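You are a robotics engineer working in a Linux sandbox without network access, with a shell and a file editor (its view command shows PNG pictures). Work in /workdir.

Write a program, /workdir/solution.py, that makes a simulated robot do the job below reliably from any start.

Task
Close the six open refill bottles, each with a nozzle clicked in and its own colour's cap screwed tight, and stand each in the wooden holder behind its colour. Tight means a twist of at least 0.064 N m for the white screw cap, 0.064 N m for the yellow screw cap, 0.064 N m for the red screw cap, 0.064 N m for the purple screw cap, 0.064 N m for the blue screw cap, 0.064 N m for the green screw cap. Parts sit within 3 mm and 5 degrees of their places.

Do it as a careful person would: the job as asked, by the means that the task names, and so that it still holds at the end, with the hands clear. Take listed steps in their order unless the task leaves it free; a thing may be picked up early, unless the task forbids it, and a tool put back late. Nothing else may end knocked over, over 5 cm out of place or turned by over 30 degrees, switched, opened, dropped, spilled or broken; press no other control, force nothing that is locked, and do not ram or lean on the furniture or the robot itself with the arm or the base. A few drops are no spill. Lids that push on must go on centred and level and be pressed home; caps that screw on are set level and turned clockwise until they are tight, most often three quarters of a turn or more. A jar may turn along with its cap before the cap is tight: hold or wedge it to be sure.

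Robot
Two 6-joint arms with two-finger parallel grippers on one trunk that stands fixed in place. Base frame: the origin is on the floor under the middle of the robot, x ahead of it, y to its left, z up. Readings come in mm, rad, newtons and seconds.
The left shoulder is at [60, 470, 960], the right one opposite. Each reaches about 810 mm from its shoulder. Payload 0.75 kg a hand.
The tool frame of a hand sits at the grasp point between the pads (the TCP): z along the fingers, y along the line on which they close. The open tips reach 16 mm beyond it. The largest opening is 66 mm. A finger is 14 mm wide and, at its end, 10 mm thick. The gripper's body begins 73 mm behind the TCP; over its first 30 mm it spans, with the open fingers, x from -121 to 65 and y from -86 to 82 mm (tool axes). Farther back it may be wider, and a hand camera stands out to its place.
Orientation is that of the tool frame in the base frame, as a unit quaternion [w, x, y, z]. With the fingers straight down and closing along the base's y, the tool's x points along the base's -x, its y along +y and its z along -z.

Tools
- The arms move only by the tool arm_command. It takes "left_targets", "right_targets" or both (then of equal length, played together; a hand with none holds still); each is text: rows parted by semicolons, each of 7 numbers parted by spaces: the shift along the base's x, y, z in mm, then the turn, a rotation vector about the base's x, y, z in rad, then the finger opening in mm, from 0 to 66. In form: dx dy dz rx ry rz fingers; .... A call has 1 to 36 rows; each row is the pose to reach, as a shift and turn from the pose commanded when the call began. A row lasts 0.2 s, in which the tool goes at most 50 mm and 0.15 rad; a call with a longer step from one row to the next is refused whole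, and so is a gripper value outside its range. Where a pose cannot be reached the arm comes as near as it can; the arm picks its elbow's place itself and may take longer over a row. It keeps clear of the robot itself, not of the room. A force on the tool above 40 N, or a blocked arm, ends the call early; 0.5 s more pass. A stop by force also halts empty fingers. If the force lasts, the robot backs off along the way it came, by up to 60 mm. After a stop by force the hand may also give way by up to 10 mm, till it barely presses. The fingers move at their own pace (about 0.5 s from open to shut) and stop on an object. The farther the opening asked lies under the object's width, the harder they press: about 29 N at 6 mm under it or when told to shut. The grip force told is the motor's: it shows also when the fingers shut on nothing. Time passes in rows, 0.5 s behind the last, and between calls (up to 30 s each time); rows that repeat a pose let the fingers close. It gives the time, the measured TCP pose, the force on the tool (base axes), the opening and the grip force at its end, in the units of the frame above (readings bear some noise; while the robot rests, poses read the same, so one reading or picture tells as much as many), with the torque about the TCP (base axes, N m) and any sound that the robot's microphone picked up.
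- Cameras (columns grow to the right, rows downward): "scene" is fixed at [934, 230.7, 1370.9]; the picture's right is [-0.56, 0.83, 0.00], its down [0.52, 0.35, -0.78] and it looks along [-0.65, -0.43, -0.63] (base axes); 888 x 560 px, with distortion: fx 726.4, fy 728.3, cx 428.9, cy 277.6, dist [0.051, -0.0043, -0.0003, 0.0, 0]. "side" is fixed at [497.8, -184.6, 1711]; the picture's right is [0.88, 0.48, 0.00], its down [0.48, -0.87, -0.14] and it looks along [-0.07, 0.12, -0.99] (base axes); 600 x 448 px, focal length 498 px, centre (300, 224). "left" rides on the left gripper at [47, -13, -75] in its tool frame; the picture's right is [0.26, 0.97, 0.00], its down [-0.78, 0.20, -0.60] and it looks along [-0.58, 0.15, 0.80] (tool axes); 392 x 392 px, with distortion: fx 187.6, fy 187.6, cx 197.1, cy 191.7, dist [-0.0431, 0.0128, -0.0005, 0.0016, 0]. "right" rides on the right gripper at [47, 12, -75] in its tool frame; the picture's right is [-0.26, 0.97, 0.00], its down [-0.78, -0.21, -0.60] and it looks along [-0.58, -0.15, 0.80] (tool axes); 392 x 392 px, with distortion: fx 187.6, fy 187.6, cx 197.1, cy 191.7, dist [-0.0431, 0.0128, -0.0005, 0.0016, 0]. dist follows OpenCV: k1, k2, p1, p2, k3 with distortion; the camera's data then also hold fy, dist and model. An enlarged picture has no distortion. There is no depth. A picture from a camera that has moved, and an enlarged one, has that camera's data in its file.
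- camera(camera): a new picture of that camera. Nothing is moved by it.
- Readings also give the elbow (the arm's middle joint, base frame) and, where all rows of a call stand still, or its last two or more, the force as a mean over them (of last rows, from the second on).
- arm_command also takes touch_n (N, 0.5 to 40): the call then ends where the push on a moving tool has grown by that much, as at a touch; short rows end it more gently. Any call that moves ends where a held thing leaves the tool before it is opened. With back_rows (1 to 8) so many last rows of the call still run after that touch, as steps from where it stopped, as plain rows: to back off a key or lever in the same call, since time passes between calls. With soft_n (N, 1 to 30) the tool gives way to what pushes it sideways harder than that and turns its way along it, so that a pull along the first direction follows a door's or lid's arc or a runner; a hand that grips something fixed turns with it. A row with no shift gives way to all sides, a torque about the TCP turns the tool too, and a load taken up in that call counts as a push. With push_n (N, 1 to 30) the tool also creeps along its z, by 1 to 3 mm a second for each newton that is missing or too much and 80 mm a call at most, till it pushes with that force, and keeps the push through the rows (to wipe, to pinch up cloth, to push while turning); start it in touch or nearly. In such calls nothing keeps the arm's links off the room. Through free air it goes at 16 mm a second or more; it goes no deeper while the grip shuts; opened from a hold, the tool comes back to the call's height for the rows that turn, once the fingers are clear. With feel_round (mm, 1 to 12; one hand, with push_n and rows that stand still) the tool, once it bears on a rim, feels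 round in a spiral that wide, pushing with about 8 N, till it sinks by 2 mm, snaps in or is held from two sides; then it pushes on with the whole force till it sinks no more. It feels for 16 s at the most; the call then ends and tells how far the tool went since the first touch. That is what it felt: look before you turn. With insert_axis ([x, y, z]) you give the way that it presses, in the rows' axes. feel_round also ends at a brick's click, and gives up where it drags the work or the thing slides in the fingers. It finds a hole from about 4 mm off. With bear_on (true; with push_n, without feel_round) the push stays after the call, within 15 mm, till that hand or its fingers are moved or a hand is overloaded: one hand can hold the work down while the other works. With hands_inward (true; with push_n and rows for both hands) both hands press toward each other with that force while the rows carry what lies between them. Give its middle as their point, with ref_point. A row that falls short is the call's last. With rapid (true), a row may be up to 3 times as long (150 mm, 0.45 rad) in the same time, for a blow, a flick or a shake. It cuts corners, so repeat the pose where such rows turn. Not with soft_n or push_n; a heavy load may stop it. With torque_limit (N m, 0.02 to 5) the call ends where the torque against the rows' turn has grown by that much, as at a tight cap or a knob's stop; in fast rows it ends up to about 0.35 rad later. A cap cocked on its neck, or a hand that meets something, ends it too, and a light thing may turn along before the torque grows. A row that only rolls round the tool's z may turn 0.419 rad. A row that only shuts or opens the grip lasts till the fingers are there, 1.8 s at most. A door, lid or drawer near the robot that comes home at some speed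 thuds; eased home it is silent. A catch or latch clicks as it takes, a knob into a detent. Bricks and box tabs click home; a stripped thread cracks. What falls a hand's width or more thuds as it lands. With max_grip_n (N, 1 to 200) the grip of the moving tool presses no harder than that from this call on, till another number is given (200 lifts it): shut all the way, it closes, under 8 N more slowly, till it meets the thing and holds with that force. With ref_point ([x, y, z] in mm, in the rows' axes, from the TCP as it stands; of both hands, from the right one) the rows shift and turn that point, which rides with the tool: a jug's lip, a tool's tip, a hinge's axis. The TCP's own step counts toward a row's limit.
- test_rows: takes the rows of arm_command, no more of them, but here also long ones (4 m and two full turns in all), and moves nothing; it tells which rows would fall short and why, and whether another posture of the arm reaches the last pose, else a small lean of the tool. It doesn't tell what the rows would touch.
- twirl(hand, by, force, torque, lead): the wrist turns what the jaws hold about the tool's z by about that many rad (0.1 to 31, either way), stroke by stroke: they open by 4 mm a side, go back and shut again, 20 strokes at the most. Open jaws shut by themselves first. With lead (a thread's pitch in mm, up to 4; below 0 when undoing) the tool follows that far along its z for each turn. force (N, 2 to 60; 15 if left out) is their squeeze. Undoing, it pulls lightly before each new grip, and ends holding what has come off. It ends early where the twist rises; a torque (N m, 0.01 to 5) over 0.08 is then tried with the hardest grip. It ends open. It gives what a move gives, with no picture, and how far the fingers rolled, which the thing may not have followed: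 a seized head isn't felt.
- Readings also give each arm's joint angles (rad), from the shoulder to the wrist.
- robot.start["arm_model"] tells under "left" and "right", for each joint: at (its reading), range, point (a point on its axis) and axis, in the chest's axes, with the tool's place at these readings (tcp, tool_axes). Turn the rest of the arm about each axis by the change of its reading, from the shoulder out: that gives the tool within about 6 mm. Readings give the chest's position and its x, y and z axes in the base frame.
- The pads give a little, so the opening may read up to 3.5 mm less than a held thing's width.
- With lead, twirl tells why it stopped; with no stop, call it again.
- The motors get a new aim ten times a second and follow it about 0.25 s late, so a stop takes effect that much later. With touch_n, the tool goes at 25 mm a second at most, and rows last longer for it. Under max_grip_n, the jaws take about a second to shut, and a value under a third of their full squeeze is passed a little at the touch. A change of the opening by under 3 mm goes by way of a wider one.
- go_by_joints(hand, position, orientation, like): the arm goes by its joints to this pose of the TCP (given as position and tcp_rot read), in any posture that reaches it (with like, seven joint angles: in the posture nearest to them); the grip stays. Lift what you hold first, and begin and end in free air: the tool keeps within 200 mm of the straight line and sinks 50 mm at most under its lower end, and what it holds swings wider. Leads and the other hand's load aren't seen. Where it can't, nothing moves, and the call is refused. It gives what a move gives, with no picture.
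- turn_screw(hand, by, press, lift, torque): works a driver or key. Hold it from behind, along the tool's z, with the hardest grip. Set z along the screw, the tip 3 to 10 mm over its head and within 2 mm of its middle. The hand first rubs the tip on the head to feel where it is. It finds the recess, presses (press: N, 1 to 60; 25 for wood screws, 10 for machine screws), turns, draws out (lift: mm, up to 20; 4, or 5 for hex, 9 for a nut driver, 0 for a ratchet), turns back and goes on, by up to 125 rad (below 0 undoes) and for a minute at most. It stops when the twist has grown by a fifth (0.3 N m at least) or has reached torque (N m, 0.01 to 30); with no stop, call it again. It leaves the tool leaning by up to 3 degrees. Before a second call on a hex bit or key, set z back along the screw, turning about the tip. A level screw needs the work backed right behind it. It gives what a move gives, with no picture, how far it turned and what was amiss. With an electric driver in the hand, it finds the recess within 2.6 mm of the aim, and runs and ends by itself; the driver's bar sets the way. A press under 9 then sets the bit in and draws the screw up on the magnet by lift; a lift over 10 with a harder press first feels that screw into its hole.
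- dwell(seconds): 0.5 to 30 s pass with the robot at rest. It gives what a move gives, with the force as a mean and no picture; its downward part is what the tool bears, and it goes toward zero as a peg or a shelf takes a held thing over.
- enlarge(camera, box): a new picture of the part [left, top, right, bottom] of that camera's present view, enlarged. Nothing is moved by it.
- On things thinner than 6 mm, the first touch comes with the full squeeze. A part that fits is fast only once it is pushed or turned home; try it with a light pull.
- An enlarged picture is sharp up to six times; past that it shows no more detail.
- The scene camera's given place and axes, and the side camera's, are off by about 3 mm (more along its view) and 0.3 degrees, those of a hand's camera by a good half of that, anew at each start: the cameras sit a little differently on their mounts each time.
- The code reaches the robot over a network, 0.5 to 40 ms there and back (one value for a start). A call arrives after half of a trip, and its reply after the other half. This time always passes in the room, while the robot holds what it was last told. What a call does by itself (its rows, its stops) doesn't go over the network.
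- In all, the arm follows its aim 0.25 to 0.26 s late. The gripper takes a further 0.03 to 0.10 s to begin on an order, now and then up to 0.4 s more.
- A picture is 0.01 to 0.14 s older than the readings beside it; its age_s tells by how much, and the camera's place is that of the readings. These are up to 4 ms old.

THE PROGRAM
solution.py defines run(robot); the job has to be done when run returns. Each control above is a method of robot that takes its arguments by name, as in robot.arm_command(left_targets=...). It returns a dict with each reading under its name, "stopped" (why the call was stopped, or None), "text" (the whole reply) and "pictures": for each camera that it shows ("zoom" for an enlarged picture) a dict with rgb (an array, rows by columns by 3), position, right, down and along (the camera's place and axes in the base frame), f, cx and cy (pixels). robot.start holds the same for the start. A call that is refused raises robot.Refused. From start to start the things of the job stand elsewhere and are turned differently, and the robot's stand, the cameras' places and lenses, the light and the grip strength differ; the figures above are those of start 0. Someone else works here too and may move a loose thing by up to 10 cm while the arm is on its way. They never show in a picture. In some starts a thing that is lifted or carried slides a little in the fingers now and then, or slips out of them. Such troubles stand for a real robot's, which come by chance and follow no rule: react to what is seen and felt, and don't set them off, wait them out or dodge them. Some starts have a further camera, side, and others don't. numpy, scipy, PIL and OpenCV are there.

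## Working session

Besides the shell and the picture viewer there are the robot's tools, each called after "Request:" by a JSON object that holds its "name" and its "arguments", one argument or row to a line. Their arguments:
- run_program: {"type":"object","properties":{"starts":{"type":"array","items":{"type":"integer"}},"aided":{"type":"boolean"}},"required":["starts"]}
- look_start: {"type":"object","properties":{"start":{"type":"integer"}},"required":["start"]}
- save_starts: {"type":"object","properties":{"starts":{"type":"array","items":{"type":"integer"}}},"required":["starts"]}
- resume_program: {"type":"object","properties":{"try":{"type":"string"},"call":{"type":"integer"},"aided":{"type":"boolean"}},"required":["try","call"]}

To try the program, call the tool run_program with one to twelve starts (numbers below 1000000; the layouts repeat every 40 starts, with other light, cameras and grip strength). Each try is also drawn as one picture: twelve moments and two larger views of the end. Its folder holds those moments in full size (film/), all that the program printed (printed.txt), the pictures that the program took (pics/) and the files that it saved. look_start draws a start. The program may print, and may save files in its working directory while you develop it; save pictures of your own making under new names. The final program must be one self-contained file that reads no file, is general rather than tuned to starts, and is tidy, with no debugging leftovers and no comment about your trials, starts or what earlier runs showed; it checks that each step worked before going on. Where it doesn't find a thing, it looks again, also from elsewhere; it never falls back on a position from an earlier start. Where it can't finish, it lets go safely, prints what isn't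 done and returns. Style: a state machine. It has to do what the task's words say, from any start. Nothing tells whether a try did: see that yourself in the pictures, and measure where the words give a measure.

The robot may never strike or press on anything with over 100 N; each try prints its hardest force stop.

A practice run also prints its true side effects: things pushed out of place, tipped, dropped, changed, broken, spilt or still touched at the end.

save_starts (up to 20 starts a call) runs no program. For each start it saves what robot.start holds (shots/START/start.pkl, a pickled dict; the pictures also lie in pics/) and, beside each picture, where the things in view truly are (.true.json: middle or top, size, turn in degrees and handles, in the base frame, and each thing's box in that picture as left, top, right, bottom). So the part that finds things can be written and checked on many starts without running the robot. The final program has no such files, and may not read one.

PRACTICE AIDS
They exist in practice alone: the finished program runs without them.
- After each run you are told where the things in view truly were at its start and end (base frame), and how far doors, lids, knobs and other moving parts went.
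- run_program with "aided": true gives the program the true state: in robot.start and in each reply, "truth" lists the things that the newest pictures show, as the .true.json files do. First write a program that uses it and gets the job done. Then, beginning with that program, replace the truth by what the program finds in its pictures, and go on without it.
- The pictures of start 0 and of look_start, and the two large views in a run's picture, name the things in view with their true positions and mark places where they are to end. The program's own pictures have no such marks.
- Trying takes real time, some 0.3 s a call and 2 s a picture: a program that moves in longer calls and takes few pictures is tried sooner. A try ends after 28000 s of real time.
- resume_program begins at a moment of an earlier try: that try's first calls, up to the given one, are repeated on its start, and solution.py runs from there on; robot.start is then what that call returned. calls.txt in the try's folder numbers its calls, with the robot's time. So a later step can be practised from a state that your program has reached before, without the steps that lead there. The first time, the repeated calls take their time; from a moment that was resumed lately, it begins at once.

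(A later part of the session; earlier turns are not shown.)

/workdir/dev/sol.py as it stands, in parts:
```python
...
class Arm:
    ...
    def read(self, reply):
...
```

```bash
cd /workdir; cat > dev/st.py <<'E'
import sys,glob,re
for d in sorted(glob.glob('/workdir/runs/%s_*'%sys.argv[1])):
    L=open(d+'/trace.txt').read().split('\n'); out=[]; cur={}; sq=None
    for l in L:
        if l.startswith('==') and ' screw ' in l: col=l.split("'")[1]
        if l.startswith('   grip') and ' 0 w' in l: sq=l.split()[-1]
        m=re.match(r'  stroke (\w+) h ([\d.]+) rel yaw (\S+) mz \[(.*)\]',l)
        if m: cur.setdefault(col,[]).append((m[1],float(m[2]),m[3],[round(float(x)*100) for x in m[4].split()]))
    print(d[-12:],'squeeze',sq)
    for c,v in cur.items():
        ys=[float(x[2]) for x in v if x[2]!='None']
        print('  ',c[:3],[x[1] for x in v],[int((a-b)%360) for a,b in zip(ys,ys[1:])],' | '.join(' '.join(map(str,x[3])) for x in v[2:]),v[-1][0])
E
python3 dev/st.py 029
```

```text
s/029_start0 squeeze 28.9
   yel [59.31, 57.0, 56.26] [300, 118] 0 -2 2 6 15 14 21 14 True
   red [59.03, 55.67, 56.4] [301, 118] 4 3 5 17 14 14 True
   whi [59.23, 57.06, 56.29] [300, 120] -2 4 1 10 17 18 17 10 True
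   pur [59.19, 57.16, 57.15] [299, 120] 2 6 5 12 16 11 12 18 True
   blu [58.79, 55.25, 56.34] [] 2 -2 2 11 17 16 True
   gre [60.16, 58.15, 57.17, 57.25, 56.79] [] -1 1 5 5 8 12 9 12 15 11 | 3 9 11 9 5 12 11 18 13 | 6 12 6 7 8 7 16 11 16 True
s/029_start1 squeeze 33.6
   blu [59.67, 57.5, 56.61] [] 5 5 5 8 7 10 12 9 9 15 True
   pur [59.97, 58.06, 56.85, 56.95] [302, 117, 1] 3 1 -1 10 6 4 2 7 5 5 | 4 11 6 16 17 12 14 True
   gre [60.19, 57.54, 46.89] [] -2 2 -2 8 8 8 14 17 14 12 True
   red [59.61, 56.26, 57.01] [297, 137] 2 3 -4 8 12 14 10 True
   yel [59.79, 57.63, 56.03, 56.65] [302, 117, 0] 3 6 -1 6 4 7 7 9 10 13 | 7 12 7 9 9 9 6 13 17 True
   whi [59.7, 57.47, 56.34] [292, 127] 5 7 1 8 7 7 10 13 13 15 True
s/029_start2 squeeze 32.8
   whi [59.55, 56.15, 56.48] [290, 131] 2 3 3 5 11 10 15 True
   yel [59.41, 57.1, 56.56] [299, 121] 3 2 1 5 12 14 17 13 True
   red [59.47, 57.22, 55.62] [296, 124] 3 4 5 9 7 16 14 12 8 True
s/029_start3 squeeze 26.7
   red [59.76, 57.53, 56.49, 57.1] [298, 122, 359] 2 2 5 10 9 9 11 9 8 10 | 10 11 8 10 16 17 True
   pur [60.07, 57.72, 56.39, 56.41] [300, 119, 0] 2 4 1 9 10 7 8 14 10 13 | 6 11 9 15 9 True
   yel [59.56, 57.57, 56.58] [296, 123] 2 6 -2 10 9 9 10 11 13 17 True
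   blu [59.52, 57.13, 56.99] [] 3 4 3 6 5 12 11 18 True
   whi [60.22, 58.16, 56.98, 57.23, 56.8, 57.04] [293, 129, 0, 0, 0] 3 1 1 9 8 8 6 4 12 13 | 6 13 12 9 12 14 12 13 | 8 5 10 10 4 10 9 5 12 8 | 7 6 10 11 13 10 12 True
   gre [59.75, 57.08, 57.22, 56.4] [] 2 1 2 7 10 13 15 11 | 10 11 12 8 8 14 14 11 14 True
```

```bash
cd /workdir; grep -B75 -A28 'PRINT' runs/029_start1/trace.txt | grep -v -e settle -e 'pic ' | cut -c1-150; for d in runs/029_*; do echo $d; grep sink $d/trace.txt | awk '{print $3,$4}' | sort | uniq -c | tr '\n' ';'; echo; done
```

```text
== 580 deliver ('purple', 'shelve') t=684 real=1149 cpu=159
  put purple bottle to holder [491.  38. 756.]
   peer pB:[0.4 -0.9 -19.8]t2/0 local [-14.95   0.16  71.96] [14.97  0.51]
   peer pB:[0.2 -1.2 -19.5]t1/1 local [-14.78   0.01  71.91] [14.84 -0.03]
   sink 592 15.0 False [ 0.94 -2.9  19.14] f [-0.9  1.3  7.4]
   sink 595 15.0 False [ 1.85 -3.79 18.82] f [0.6 0.1 9.6]
   sink 598 15.0 False [ 0.74 -1.31 18.76] f [-2.2  1.1  7.3]
   sink 603 15.0 False [ 2.38 -4.41 19.02] f [ 0.2  0.6 10.4]
   peer pB:[-0.0 -1.4 -18.8]t2/1 local [-14.86   0.02  71.  ] [15.13 -0.33]
   sink 610 15.0 False [ 1.91 -4.66 20.04] f [ 0.9 -1.6 10.3]
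   sink 612 15.0 False [ 2.26 -2.89 19.89] f [-2.6  2.6  6.7]
   sink 615 15.0 False [ 1.51 -2.57 19.83] f [-1.9  1.2 10.3]
   sink 619 15.0 False [ 2.47 -4.   19.63] f [ 0.8  0.2 11.7]
   peer pB:[-1.0 -1.8 -19.2]t1/0 local [-14.81   0.05  70.71] [15.19 -0.41]
   sink 622 15.0 False [ 0.58 -2.59 19.63] f [-4.1  3.9  8.6]
   sink 625 15.0 False [ 0.37 -1.32 19.43] f [-2.4  1.3 10. ]
   sink 630 15.0 False [ 1.38 -2.05 19.42] f [-4.7  4.9  8.8]
   sink 633 15.0 False [ 1.06 -1.82 19.38] f [-4.3  4.2 10. ]
   peer pB:[-1.8 2.9 -17.5]t1/3 local [-12.18  -0.03  72.14] [17.45 -0.94]
   sink 643 15.0 False [ 1.56 -5.45 19.03] f [-1.2  2.3  5.9]
   sink 651 15.0 False [ 2.42 -2.72 18.57] f [-4.1  1.5 11.1]
   sink 657 15.0 False [ 1.7  -1.85 19.14] f [-0.7  1.   6.6]
   sink 662 15.0 False [ 2.35 -5.06 19.28] f [-0.9  0.8  5.3]
   peer pB:[-2.1 2.5 -15.6]t2/0 local [-14.26  -0.22  73.23] [17.8  -0.95]
   sink 671 15.0 False [ 1.93 -2.23 17.7 ] f [-1.4  0.3  5.5]
   sink 677 15.0 False [ 0.31 -1.64 17.75] f [ 1.1 -0.3  4.9]
   sink 685 15.0 False [ 0.81 -2.6  17.33] f [-2.5  0.7  6.2]
   sink 687 15.0 False [ 1.35 -1.52 17.4 ] f [-0.3 -0.7  5.4]
PRINT Trouble: the purple bottle does not go in.
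== 688 recover ('purple', 'shelve') t=815 real=1376 cpu=173
== 689 deliver ('purple', 'shelve') t=817 real=1378 cpu=173
  put purple bottle to holder [490.  40. 756.]
   peer pB:[-2.2 1.9 -9.0]t0/2 local [-15.27  -0.42  82.22] [15.78 -0.7 ]
   peer pB:[-1.0 0.3 -2.1]t0/2 local [-17.09  -0.82  87.11] [15.03  0.17]
   sink 707 15.0 True [ 0.71 -0.25 12.62] f [ 0.2 -1.   1. ]
   sink 708 2.5 True [ 0.98 -1.2   2.44] f [-1.5  1.9  5.8]
   bear 709 F 0 off [ 0.88 -1.29  2.54] lean 0.4 f [-3.2  3.2  2.3] mz 0.05 w 24.0 q5 -2.33
   grip 710 44.0 w 43.8 0.1
runs/029_start0
      4 -4.0 False;      8 15.0 False;      6 15.0 True;     10 2.5 True;      6 2.8 True;      4 6.9 False;      6 6.9 True;     21 7.0 False;      6 7.0 True;
runs/029_start1
     23 15.0 False;      6 15.0 True;      6 2.5 True;      6 2.8 True;      6 6.9 True;      6 7.0 False;      6 7.0 True;
runs/029_start2
      2 15.0 True;      2 2.5 True;      3 2.8 True;      3 6.9 False;      6 6.9 True;     14 7.0 False;      3 7.0 True;
runs/029_start3
      1 -4.0 False;      6 15.0 True;      7 2.5 True;      6 2.8 True;      6 6.9 True;     13 7.0 False;      6 7.0 True;
```

```bash
cd /workdir; grep -B14 -A16 '^== 580 deliver' runs/029_start1/trace.txt | grep -v -e settle | cut -c1-150; cd dev; python3 hz.py 029_1 579 582 585 587 588 589 >/dev/null 2>&1; cat prof2.py | head -50
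```

```text
   peer pC:[0.3 -1.0 -1.0]t0/1 pB:[0.3 -1.0 0.1]t0/0 local [ 0.09 -0.1  56.95] [-0.19  0.48]
  stroke True h 56.95 rel yaw 4.0 mz [0.04 0.11 0.06 0.16 0.17 0.12 0.14]
== 570 plan_shelving ('purple', 'shelve') t=674 real=1136 cpu=157
== 570 take ('purple', 'shelve') t=674 real=1136 cpu=157
  take purple bottle left at [404.  98. 750.] tilt 16 q [-0.89  0.8   1.15  0.16  1.36  0.89] cost 0.2
    pic 573 left f188 H70~ rB84 yB75 gB83 pB80 wB82 rC90~ yC83 gC92 wC71~
    pic 574 scene f2105 H97 yB73 gB82~ bB85 pB73 wB92~ rC80 wC67
    pic 576 left f420 gB91~ pB74
   peer pB:[0.3 -0.9 0.0]t0/0
    pic 578 left f346 H25~ gB89~ pB63 gC74~
   peer pB:[0.3 -0.9 0.0]t0/0
   grip 580 0 w 24.0 33.3
== 580 deliver ('purple', 'shelve') t=684 real=1149 cpu=159
  put purple bottle to holder [491.  38. 756.]
    pic 582 left f482 H86~ yB89~ gB65~ pB53 wB88~ rC95~ gC100~
    pic 584 left f188 H80~ rB91 yB90 gB58~ bB77 pB49 wB81 yC91 gC70 wC83
    pic 586 side f3676 H88~ gB63~ bB65 pB48~ wB63~
    pic 587 left f339 H90~ gB74~ bB74 pB38
    pic 587 left f339 H91~ gB75~ bB72 pB40
   peer pB:[0.4 -0.9 -19.8]t2/0 local [-14.95   0.16  71.96] [14.97  0.51]
    pic 589 left f339 H95~ gB87~ bB70 pB42
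    pic 589 left f339 H95~ gB88~ bB70 pB43
    pic 590 left f272 H89~ yB96~ gB74~ bB78 pB48 wB92~ gC58~
    pic 591 side f3419 H88~ gB65~ bB66 pB51~ wB54
   peer pB:[0.2 -1.2 -19.5]t1/1 local [-14.78   0.01  71.91] [14.84 -0.03]
   sink 592 15.0 False [ 0.94 -2.9  19.14] f [-0.9  1.3  7.4]
from hz import *
def offsets(view,tr,reach=0.7):
    o,s=view.edges(tr.pixels(),tr.normals,max(2,reach*tr.scale)); return o/tr.scale,s
if __name__=='__main__':
  R=Replay('020',42); job=load('020',28,R); rows=[]; ims=[]
  def hook(W,v,fits):
    if W.robot.n==42:
        t=W.held()[0]; keep=W.belief.mean.copy(); W.belief.mean[t.part][3:]=0
    for tr in W.traces(v,[t for t in W.things if t.kind=='nozzle']):
        if tr.scale>2.3:
            o,s=offsets(v,tr); rows.extend(zip(tr.points[:,2],norm(tr.points[:,:2]),o,s,[W.robot.n]*len(o)))
    if W.robot.n in(37,42):
        im=cv2.resize(v.rgb[...,::-1],None,fx=4,fy=4,interpolation=cv2.INTER_CUBIC)
        for tr in W.traces(v,[t for t in W.things if t.kind=='nozzle']):
            for u in tr.pixels(): cv2.circle(im,tuple(np.round(((u+0.5)*4-0.5)*8).astype(int).tolist()),10,(255,0,255),-1,cv2.LINE_AA,3)
        ims.append(im[380:1300,450:1150])
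  HOOK[0]=hook; drive(job,R,ck=False); tile(ims,2,'../view/a.jpg')
  A=np.array(rows)
  for lo,hi in zip([-1,.1,2.4,7.1,7.3,9.1,9.4,13,17.7,17.9,20,22,26,30.6],[.1,2.4,7.1,7.3,9.1,9.4,13,17.7,17.9,20,22,26,30.6,31]):
    m=(A[:,0]>lo)&(A[:,0]<=hi)&(A[:,3]>25); print(lo,hi,m.sum(),np.percentile(A[m,2],[25,50,75]) if m.any() else '')
```

View /workdir/view/a.jpg

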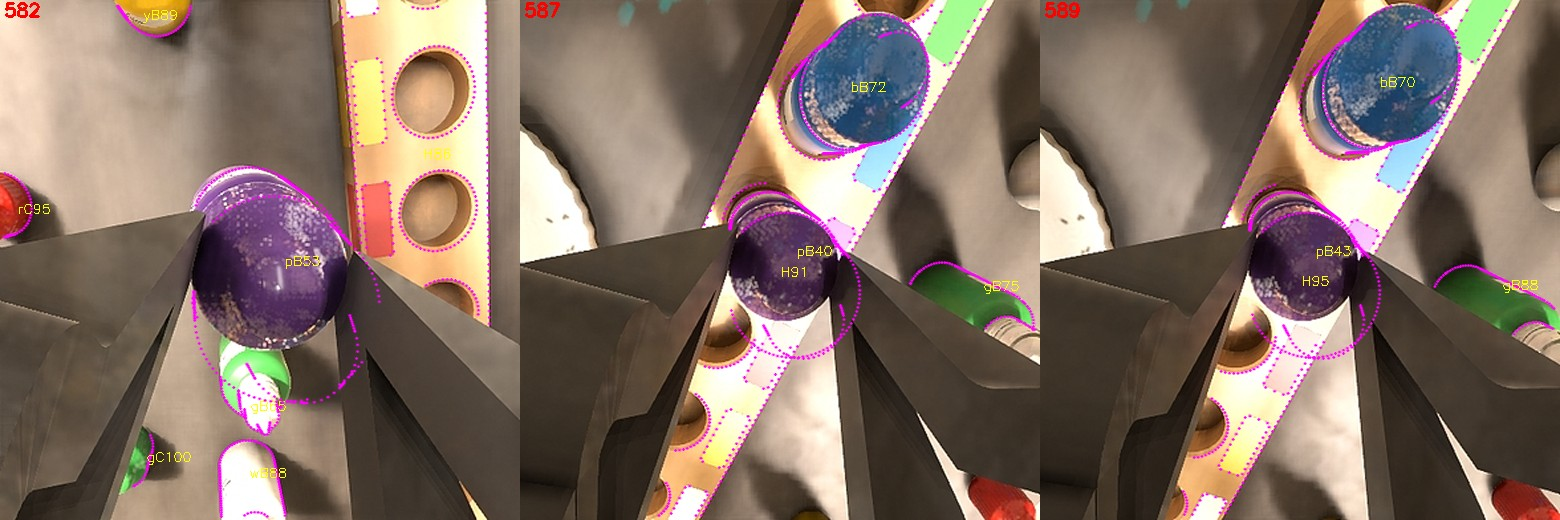

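```bash
cd /workdir; wc -l src/*.py; cat src/p1_geometry.py src/p2_shapes.py src/p3_belief.py
```

```text
  180 src/p1_geometry.py
  142 src/p2_shapes.py
  149 src/p3_belief.py
  202 src/p3c_views.py
  174 src/p4_arm.py
  197 src/p5_sight.py
  173 src/p6_find.py
  302 src/p7_plan.py
  278 src/p8_hands.py
  241 src/p9_job.py
 2038 total
import collections
import itertools

import cv2
import numpy as np
from scipy.optimize import linear_sum_assignment
from scipy.spatial import ConvexHull
from scipy.spatial.transform import Rotation

# ---------------------------------------------------------------------------
# Geometry. Lengths are in mm, angles in rad; a pose is (position, axes).
# ---------------------------------------------------------------------------

X, Y, Z = np.eye(3)
DOWN = np.diag([-1.0, 1.0, -1.0])
TABLE = 750.0


def unit(v):
    return v / np.maximum(np.linalg.norm(v, axis=-1, keepdims=True), 1e-12)


def norm(v):
    return np.linalg.norm(v, axis=-1)


def turn(vector):
    """Rotation matrix of a rotation vector."""
    return cv2.Rodrigues(np.array(vector, float))[0]


def turn_of(axes):
    """Rotation vector of a rotation matrix."""
    return Rotation.from_matrix(axes).as_rotvec()


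def swing(start, end):
    """The least rotation that takes one direction to another."""
    normal = np.cross(start, end)
    if norm(normal) < 1e-9:
        normal = np.cross(start, [0.6, 0.8, 0.1]) * 1e-9
    return turn(unit(normal) * np.arctan2(norm(normal), start @ end))


def compose(outer, inner):
    return outer[0] + (outer[1] @ inner[0][..., None])[..., 0], outer[1] @ inner[1]


def invert(pose):
    return -pose[1].T @ pose[0], pose[1].T


def place(pose, points):
    return points @ pose[1].T + pose[0]


def gap(pose, origin):
    """Shift and turn that lead from origin to pose."""
    return np.r_[pose[0] - origin[0], turn_of(pose[1] @ origin[1].T)]


def shifted(pose, shift):
    return pose[0] + shift, pose[1]


def corners(xs, ys, zs):
    return np.array(list(itertools.product(xs, ys, zs)), float)


class Block:
    """A convex body, given by its corners."""

    def __init__(self, points):
        self.points = np.array(points, float)
        self.middle = self.points.mean(0)
        self.extent = norm(self.points - self.middle).max()
        self.planes = np.unique(ConvexHull(self.points).equations.round(5), axis=0)

    def distance(self, points):
        return (points @ self.planes[:, :3].T + self.planes[:, 3]).max(-1)

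    def hides(self, points, eye, margin):
        """Which of the points does the body, grown by margin, hide from the eye?"""
        near = self.planes[:, :3] @ eye + self.planes[:, 3] - margin
        rate = (points - eye) @ self.planes[:, :3].T
        cross = -near / np.where(abs(rate) < 1e-9, 1e-9, rate)
        enter = np.where(rate < 0, cross, 0).max(-1)
        return enter < np.where(rate < 0, 1, cross).min(-1).clip(max=1)


# ---------------------------------------------------------------------------
# The robot's build. Joint angles of the left arm are mirrored to the right's.
# ---------------------------------------------------------------------------

SIDES = ("left", "right")
SHOULDER = {"left": np.array([60.0, 470.0, 960.0]), "right": np.array([60.0, -470.0, 960.0])}
JOINT_SIGN = {"left": np.array([-1, 1, 1, -1, 1, -1]), "right": np.ones(6)}
JOINT_AXES = (Z, Y, Y, Z, Y, Z)
LINKS = np.array([[0, 0, 0], [59.55, 0, 300], [0, 0, 300], [0, 0, 0], [0, 0, 0], [0, 0, 199.7]])
JOINT_LOW = np.array([-3.05, -1.81, 0.28, -2.2, 0.12, -3.05])
JOINT_HIGH = np.array([3.05, 1.3, 3.1, 2.2, 2.2, 3.05])
MASSES = ((1, 0.8, (20, 0, 210)), (2, 0.8, (0, 0, 120)), (3, 0.41, (0, 0, -50)),
          (4, 0.115, (0, 0, 45)), (5, 0.6, (-12, 0, 95)))
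OPEN = 66.0

BLADE = Block([[8.5, 0, 15], [-1.7, 0, 15], [8.5, 2, 15], [-1.7, 2, 15],
               [19, 5.5, -39], [19, 24, -39], [-21, 5.5, -39], [-21, 24, -39]])
KNUCKLE = Block([[19, 5.5, -38], [19, 25, -38], [-21, 5.5, -38], [-21, 25, -38],
                 [26, 6.5, -48], [26, 28, -48], [-28, 6.5, -54], [-28, 28, -54],
                 [26, 7, -58], [26, 28, -58], [-19, 8, -73], [-19, 28, -73],
                 [19, 8, -68], [19, 28, -68]])
PALM = (Block(corners((-30, 30), (-86, 86), (-103, -73))),
        Block(corners((-121, -30), (-35, 35), (-150, -80))),
        Block(corners((-35, 35), (-45, 45), (-230, -103))))
LENS = Block(corners((30, 66), (-31, 31), (-103, -70)))
UPPER_ARM = Block(corners((-35, 75), (-45, 45), (-40, 330)))
FOREARM = Block(corners((-30, 30), (-45, 45), (-30, 330)))
BASE = Block(corners((-300, 182), (-620, 620), (765, 835)))


def chain(side, joints):
    """Poses of the six links, and of the tool."""
    poses, point, axes = [], SHOULDER[side], np.eye(3)
    for angle, axis, link in zip(joints, JOINT_AXES, LINKS):
        axes = axes @ turn(axis * angle)
        poses.append((point, axes))
        point = point + axes @ link
    return poses + [(point, axes)]


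def forward(side, joints):
    return chain(side, joints)[-1]


def jacobian(side, joints):
    """Shift and turn of the tool for each joint's turn."""
    *links, (tool, _) = chain(side, joints)
    axes = np.array([link[1] @ axis for link, axis in zip(links, JOINT_AXES)])
    return np.c_[np.cross(axes, tool - np.array([link[0] for link in links])), axes].T


def inverse(side, pose):
    """Joint angles for one or many tool poses, with the elbow up; NaN out of reach."""
    wrist = pose[0] - pose[1] @ LINKS[5] - SHOULDER[side]
    upper, fore = norm(LINKS[1]), norm(LINKS[2])
    kink = np.arctan2(LINKS[1, 0], LINKS[1, 2])
    cosine = (norm(wrist) ** 2 - upper ** 2 - fore ** 2) / (2 * upper * fore)
    bend = np.arccos(np.where(abs(cosine) > 1, np.nan, cosine))
    lean = (np.arctan2(norm(wrist[..., :2]), wrist[..., 2]) - kink
            - np.arctan2(fore * np.sin(bend), upper + fore * cosine))
    out, pitch = unit(wrist * [1, 1, 0]), (lean + bend + kink)[..., None]
    rest = np.stack([out * np.cos(pitch) - Z * np.sin(pitch), np.cross(Z, out),
                     out * np.sin(pitch) + Z * np.cos(pitch)], -2) @ pose[1]
    return np.stack([np.arctan2(out[..., 1], out[..., 0]), lean, bend + kink,
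                     np.arctan2(rest[..., 1, 2], rest[..., 0, 2]), np.arccos(np.clip(rest[..., 2, 2], -1, 1)),
                     np.arctan2(rest[..., 2, 1], -rest[..., 2, 0])], -1)


def gravity_torque(side, joints):
    links = chain(side, joints)
    torque = np.zeros(6)
    for index, mass, centre in MASSES:
        point = place(links[index], np.array(centre, float))
        for joint in range(1, index + 1):
            origin, axes = links[joint]
            axis, lever = axes @ JOINT_AXES[joint], point - origin
            torque[joint] += 9.81e-3 * mass * (lever[0] * axis[1] - lever[1] * axis[0])
    return torque


def finger_parts(opening):
    """The fingers' bodies, each with its (mirrored) pose in the tool frame."""
    return [(block, (Y * sign * opening / 2, np.diag([1.0, sign, 1.0])))
            for sign in (-1, 1) for block in (BLADE, KNUCKLE)]


def hand_parts(opening):
    return finger_parts(opening) + [(block, (np.zeros(3), np.eye(3))) for block in PALM]


# ---------------------------------------------------------------------------
# The shapes of the job's things. Each stands on its origin, z up.
# ---------------------------------------------------------------------------

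class Lathe:
    """A solid of revolution: (radius, height) pairs from foot to top.

    Rings are further edges seen from above; slant is how far its top dips when it lies.
    """

    def __init__(self, profile, rings=(), slant=0.0):
        self.profile = np.array(profile, float)
        self.rings, self.slant = rings, slant
        self.radius, self.top = self.profile.max(0)
        self.middle = Z * (self.profile[0, 1] + self.top) / 2
        self.extent = np.hypot(self.radius, self.top - self.middle[2])
        self.heights = np.maximum.accumulate(self.profile[:, 1]) + np.arange(len(profile)) * 1e-6

    def radius_at(self, height):
        return np.interp(height, self.heights, self.profile[:, 0], 0, 0)

    def lying(self, heading):
        """The pose in which it lies on the table, with its middle over the origin."""
        axes = turn(Z * heading) @ turn(Y * (np.pi / 2 + self.slant))
        height = (self.profile @ [np.cos(self.slant), np.sin(self.slant)]).max()
        return Z * (TABLE + height) - axes @ self.middle * [1, 1, 0], axes

    def hides(self, points, eye, margin=-0.25):
        """Which of the points does the solid, grown by margin, hide from the eye?"""
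        rays = unit(eye - points)
        nearest = ((self.middle - points) * rays).sum(1)
        steps = (nearest[:, None] + np.linspace(-1, 1, 48) * self.extent).clip(min=0.8)
        probes = points[:, None] + rays[:, None] * steps[..., None]
        height = probes[..., 2]
        within = np.hypot(probes[..., 0], probes[..., 1]) < self.radius_at(height) + margin
        return (within & (height > self.heights[0] + 0.25) & (height < self.top - 0.25)).any(1)

    def outline(self, eye, step):
        """Points, tangents and outward normals of the edges that the eye sees."""
        profile, away, bearing = self.profile, norm(eye[:2]) + 1e-6, np.arctan2(eye[1], eye[0])
        runs = np.diff(profile, axis=0)
        along = unit(runs)
        normals = np.c_[along[:, 1], -along[:, 0]]
        rows = []

        def add(at, angles, tangent, normal):
            rows.append(np.column_stack(np.broadcast_arrays(at[0], at[1], angles, *tangent, *normal)))

        def circle(radius):
            count = max(8, int(2 * np.pi * radius / step))
            return (np.arange(count) + 0.5) * 2 * np.pi / count

        for i, (radius, height) in enumerate(profile[:-1]):
            if normals[i, 0] > 1e-3:
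                cosine = (radius - normals[i, 1] * (eye[2] - height) / normals[i, 0]) / away
                if abs(cosine) < 1:
                    count = max(1, round(norm(runs[i]) / step))
                    at = profile[i] + np.outer((np.arange(count) + 0.5) / count, runs[i])
                    for sign in (-1, 1):
                        add(at.T, sign * np.arccos(cosine), (*along[i], 0), normals[i])
            if i and along[i - 1] @ normals[i] > 0:
                angles = circle(radius)
                facing = [n[0] * (away * np.cos(angles) - radius) + n[1] * (eye[2] - height) > 0
                          for n in normals[i - 1:i + 1]]
                add(profile[i], angles[facing[0] != facing[1]], (0, 0, 1), normals[i - 1] + normals[i])
        for ring in self.rings:
            if eye[2] > ring[1]:
                add(ring, circle(ring[0]), (0, 0, 1), (-1, 0))
        radius, height, angle, out, up, around, normal_out, normal_up = np.concatenate(rows).T
        radial = np.c_[np.cos(angle + bearing), np.sin(angle + bearing), 0 * angle]
        points = radial * radius[:, None] + np.outer(height, Z)
        tangents = radial * out[:, None] + np.outer(up, Z) + np.cross(Z, radial) * around[:, None]
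        normals = radial * normal_out[:, None] + np.outer(normal_up, Z)
        seen = ~self.hides(points, eye)
        return points[seen], tangents[seen], normals[seen]

    def balls(self):
        """Centres and radii of balls that fill the solid, for clearance checks."""
        heights = np.arange(self.heights[0] + 2, self.top, 3.0)
        radii = np.minimum(self.radius_at(heights), self.top - heights + 1)
        return np.outer(heights, Z), radii


class Rack:
    """The holder: x points from its labels to its holes, y along it."""
    half = np.array([27.0, 138.0, 0.0])
    top = 24.0
    floor = 6.0
    holes = np.c_[np.full(6, 6.0), (np.arange(6) - 2.5) * 45, np.full(6, 24.0)]
    hole_radius = 16.2
    labels = holes - X * 25.1
    label_half = np.array([5.6, 15.0, 0.0])
    middle = Z * 12
    extent = 142.0
    block = Block(corners((-27, 27), (-138, 138), (0, 24)))

    def hides(self, points, eye, margin=-0.25):
        return self.block.hides(points, eye, margin)

    def outline(self, eye, step):
        """Points, tangents and normals of the rims of the top, the labels and the holes."""
        rows = []
        for centre, half in [(Z * self.top, self.half)] + [(at, self.label_half) for at in self.labels]:
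            for normal, tangent in ((X, Y), (-X, Y), (Y, X), (-Y, X)):
                length = half @ tangent - 1.5
                for run in np.linspace(-length, length, max(2, int(length / step))):
                    rows.append([centre + normal * half + tangent * run, tangent, normal])
        for angle in np.linspace(0, 2 * np.pi, max(12, int(80 / step)), endpoint=False):
            radial = np.array([np.cos(angle), np.sin(angle), 0])
            rows += [[hole + radial * self.hole_radius, np.cross(Z, radial), -radial] for hole in self.holes]
        return np.array(rows).transpose(1, 0, 2)

    def balls(self):
        centres = corners(np.linspace(-23, 23, 7), np.linspace(-134, 134, 35), (20,))
        return centres, np.full(len(centres), 4.5)


BODY = [[0, 0], [12, 0], [13.4, 0.7], [14, 2], [14, 49.3], [13.4, 52.5], [11, 54.9], [8, 55.9], [7.45, 56.5]]
NECK = [[7.45, 70]]
PLUG = [[0, 0], [4.4, 0], [5.5, 2.5], [5.5, 7.9]]
SPOUT = [[7.3, 7.9], [7.3, 9.4], [6.0, 9.5], [6.0, 18.2], [2.45, 22.5], [1.3, 30.8], [0, 30.8]]
SHELL = [[12.3, 0], [13.3, 1.2], [13.2, 5], [12.7, 5.5], [12.3, 22], [11.2, 24.5], [6.9, 30],
         [6.2, 36], [4.9, 39], [0, 40.3]]
MOUTH = 70.0
NOZZLE_SEAT = MOUTH - PLUG[-1][1]
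CAP_REST, CAP_SEAT, PITCH = 62.0, 56.0, 3.0
NOZZLE_FOOT = TABLE + 5.4


def raised(profile, height):
    return [[radius, z + height] for radius, z in profile]


BOTTLE = Lathe(BODY + NECK + [[0, MOUTH]], rings=[(5.6, MOUTH), BODY[-1]])
NOZZLE = Lathe(PLUG + SPOUT, slant=0.14)
RACKED_NOZZLE = Lathe([[0, PLUG[-1][1]]] + SPOUT)
CAP = Lathe([[0, 0]] + SHELL, slant=0.05)
PLUGGED_BOTTLE = Lathe(BODY + NECK + raised(SPOUT[1:], NOZZLE_SEAT), rings=[BODY[-1]])
CLOSED_BOTTLE = Lathe(BODY[:-1] + raised(SHELL, CAP_SEAT))
HOLDER = Rack()


# ---------------------------------------------------------------------------
# What is known of the world: one Kalman filter over the arms' reading errors,
# the cameras' mounts and the poses of the things, fed by outlines in pictures.
# ---------------------------------------------------------------------------

class Belief:
    """The filter's mean and covariance, handed out in slices."""

    def __init__(self):
        self.mean, self.cov = np.zeros(0), np.zeros((0, 0))

    def claim(self, count):
        start = len(self.mean)
        self.mean, self.cov = np.pad(self.mean, (0, count)), np.pad(self.cov, (0, count))
        return slice(start, start + count)

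    def restart(self, part, sigma):
        self.mean[part] = self.cov[part] = self.cov[:, part] = 0
        self.loosen(part, sigma)

    def loosen(self, part, sigma):
        self.cov[part, part] += np.diag(np.square(sigma))

    def copy(self):
        return self.mean.copy(), self.cov.copy()

    def restore(self, copy):
        self.mean, self.cov = (array.copy() for array in copy)

    def fade(self, part, sigma, keep):
        self.mean[part] *= keep
        self.cov[part] *= keep
        self.cov[:, part] *= keep
        self.loosen(part, np.multiply(sigma, np.sqrt(1 - keep ** 2)))


def spread(shift, angle):
    return np.r_[np.broadcast_to(shift, 3), np.broadcast_to(angle, 3)]


def carried(slope, lever):
    """The slope of a pose, carried over to a point that is fixed to it."""
    return np.r_[slope[:3] + np.cross(slope[3:].T, lever).T, slope[3:]]


class Frame:
    """An uncertain pose, in the base frame or riding on a parent."""

    def __init__(self, belief, pose, sigma, parent=None):
        self.belief, self.part = belief, belief.claim(6)
        self.restart(pose, sigma, parent)

    def restart(self, pose, sigma, parent=None):
        self.origin, self.parent = pose, parent
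        self.belief.restart(self.part, sigma)

    def local(self):
        error = self.belief.mean[self.part]
        return self.origin[0] + error[:3], turn(error[3:]) @ self.origin[1]

    def pose(self):
        return compose(self.parent.pose(), self.local()) if self.parent else self.local()

    def slope(self):
        """How the pose in the base frame changes with the filter's state."""
        slope, axes = np.zeros((6, len(self.belief.mean))), np.eye(3)
        if self.parent:
            axes = self.parent.pose()[1]
            slope = carried(self.parent.slope(), axes @ self.local()[0])
        slope[:, self.part] = np.kron(np.eye(2), axes)
        return slope

    def hand_over(self, parent, sigma):
        """From now on ride on another parent (None: rest in the room)."""
        belief, pose, slope = self.belief, self.pose(), self.slope()
        if parent:
            outer = parent.pose()
            slope = np.kron(np.eye(2), outer[1].T) @ (slope - carried(parent.slope(), pose[0] - outer[0]))
            pose = compose(invert(outer), pose)
        cross = slope @ belief.cov
        belief.cov[self.part], belief.cov[:, self.part] = cross, cross.T
        belief.cov[self.part, self.part] = cross @ slope.T
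        belief.mean[self.part] = 0
        belief.loosen(self.part, sigma)
        self.origin, self.parent = pose, parent


class Thing(Frame):
    """A part of the job: placed once it has been found, and seen until pictures lack it."""

    def __init__(self, belief, kind, colour, shape):
        super().__init__(belief, (np.zeros(3), np.eye(3)), np.zeros(6))
        self.kind, self.colour, self.shape = kind, colour, shape
        self.placed = self.seen = False
        self.witnesses, self.misses = [], 0

    def __str__(self):
        return self.kind if self.kind in ("nozzle", "holder") else f"{self.colour} {self.kind}"

    def middle(self):
        return place(self.pose(), self.shape.middle)

    def whole(self):
        """Its shape with nothing of it sunk in the tray."""
        return NOZZLE if self.shape is RACKED_NOZZLE else self.shape

    def lean(self):
        return np.arccos(np.clip(self.pose()[1][2, 2], -1, 1))

    def held(self):
        return isinstance(self.parent, Arm)

    def play(self):
        """How far it may have been nudged, or have slid in the fingers."""
        if self.held():
            return spread([2.5, 0.2, 2.5], [0.01, 0.07, 0.01])
        if self.parent:
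            return spread([1.5, 1.5, 0.5] if self.kind == "bottle" else [0.3, 0.3, 1.5], [0.02, 0.02, 0])
        return spread([3, 3, 0], [0, 0, 0.015 if self.kind == "holder" else 0.15 * (self.lean() > 0.7)])

    def turn_up(self, pose, sigma):
        """It has been found anew, by itself on the bench."""
        self.restart(pose, sigma)
        self.placed = self.seen = True
        self.witnesses, self.misses = [], 0

    def loosen(self, sigma):
        self.belief.loosen(self.part, sigma)

    def unsettle(self, camera):
        """It is not quite where a camera should see it; only a hand's own camera sees a slide for sure."""
        if self.held() and camera is not self.parent.camera:
            self.belief.loosen(self.parent.slack, 2.5 * SLACK)
            self.loosen(0.4 * self.play())
        else:
            self.loosen(self.play())

    def confirm(self, eye):
        """A picture from this place shows it where it is thought to be."""
        self.seen, self.misses = True, 0
        if all(unit(eye - self.middle()) @ way < 0.96 for way in self.witnesses):
            self.witnesses.append(unit(eye - self.middle()))

    def miss(self):
        """A picture that should show it does not."""
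        self.misses += 1
        self.seen &= self.misses < min(2, len(self.witnesses))
```

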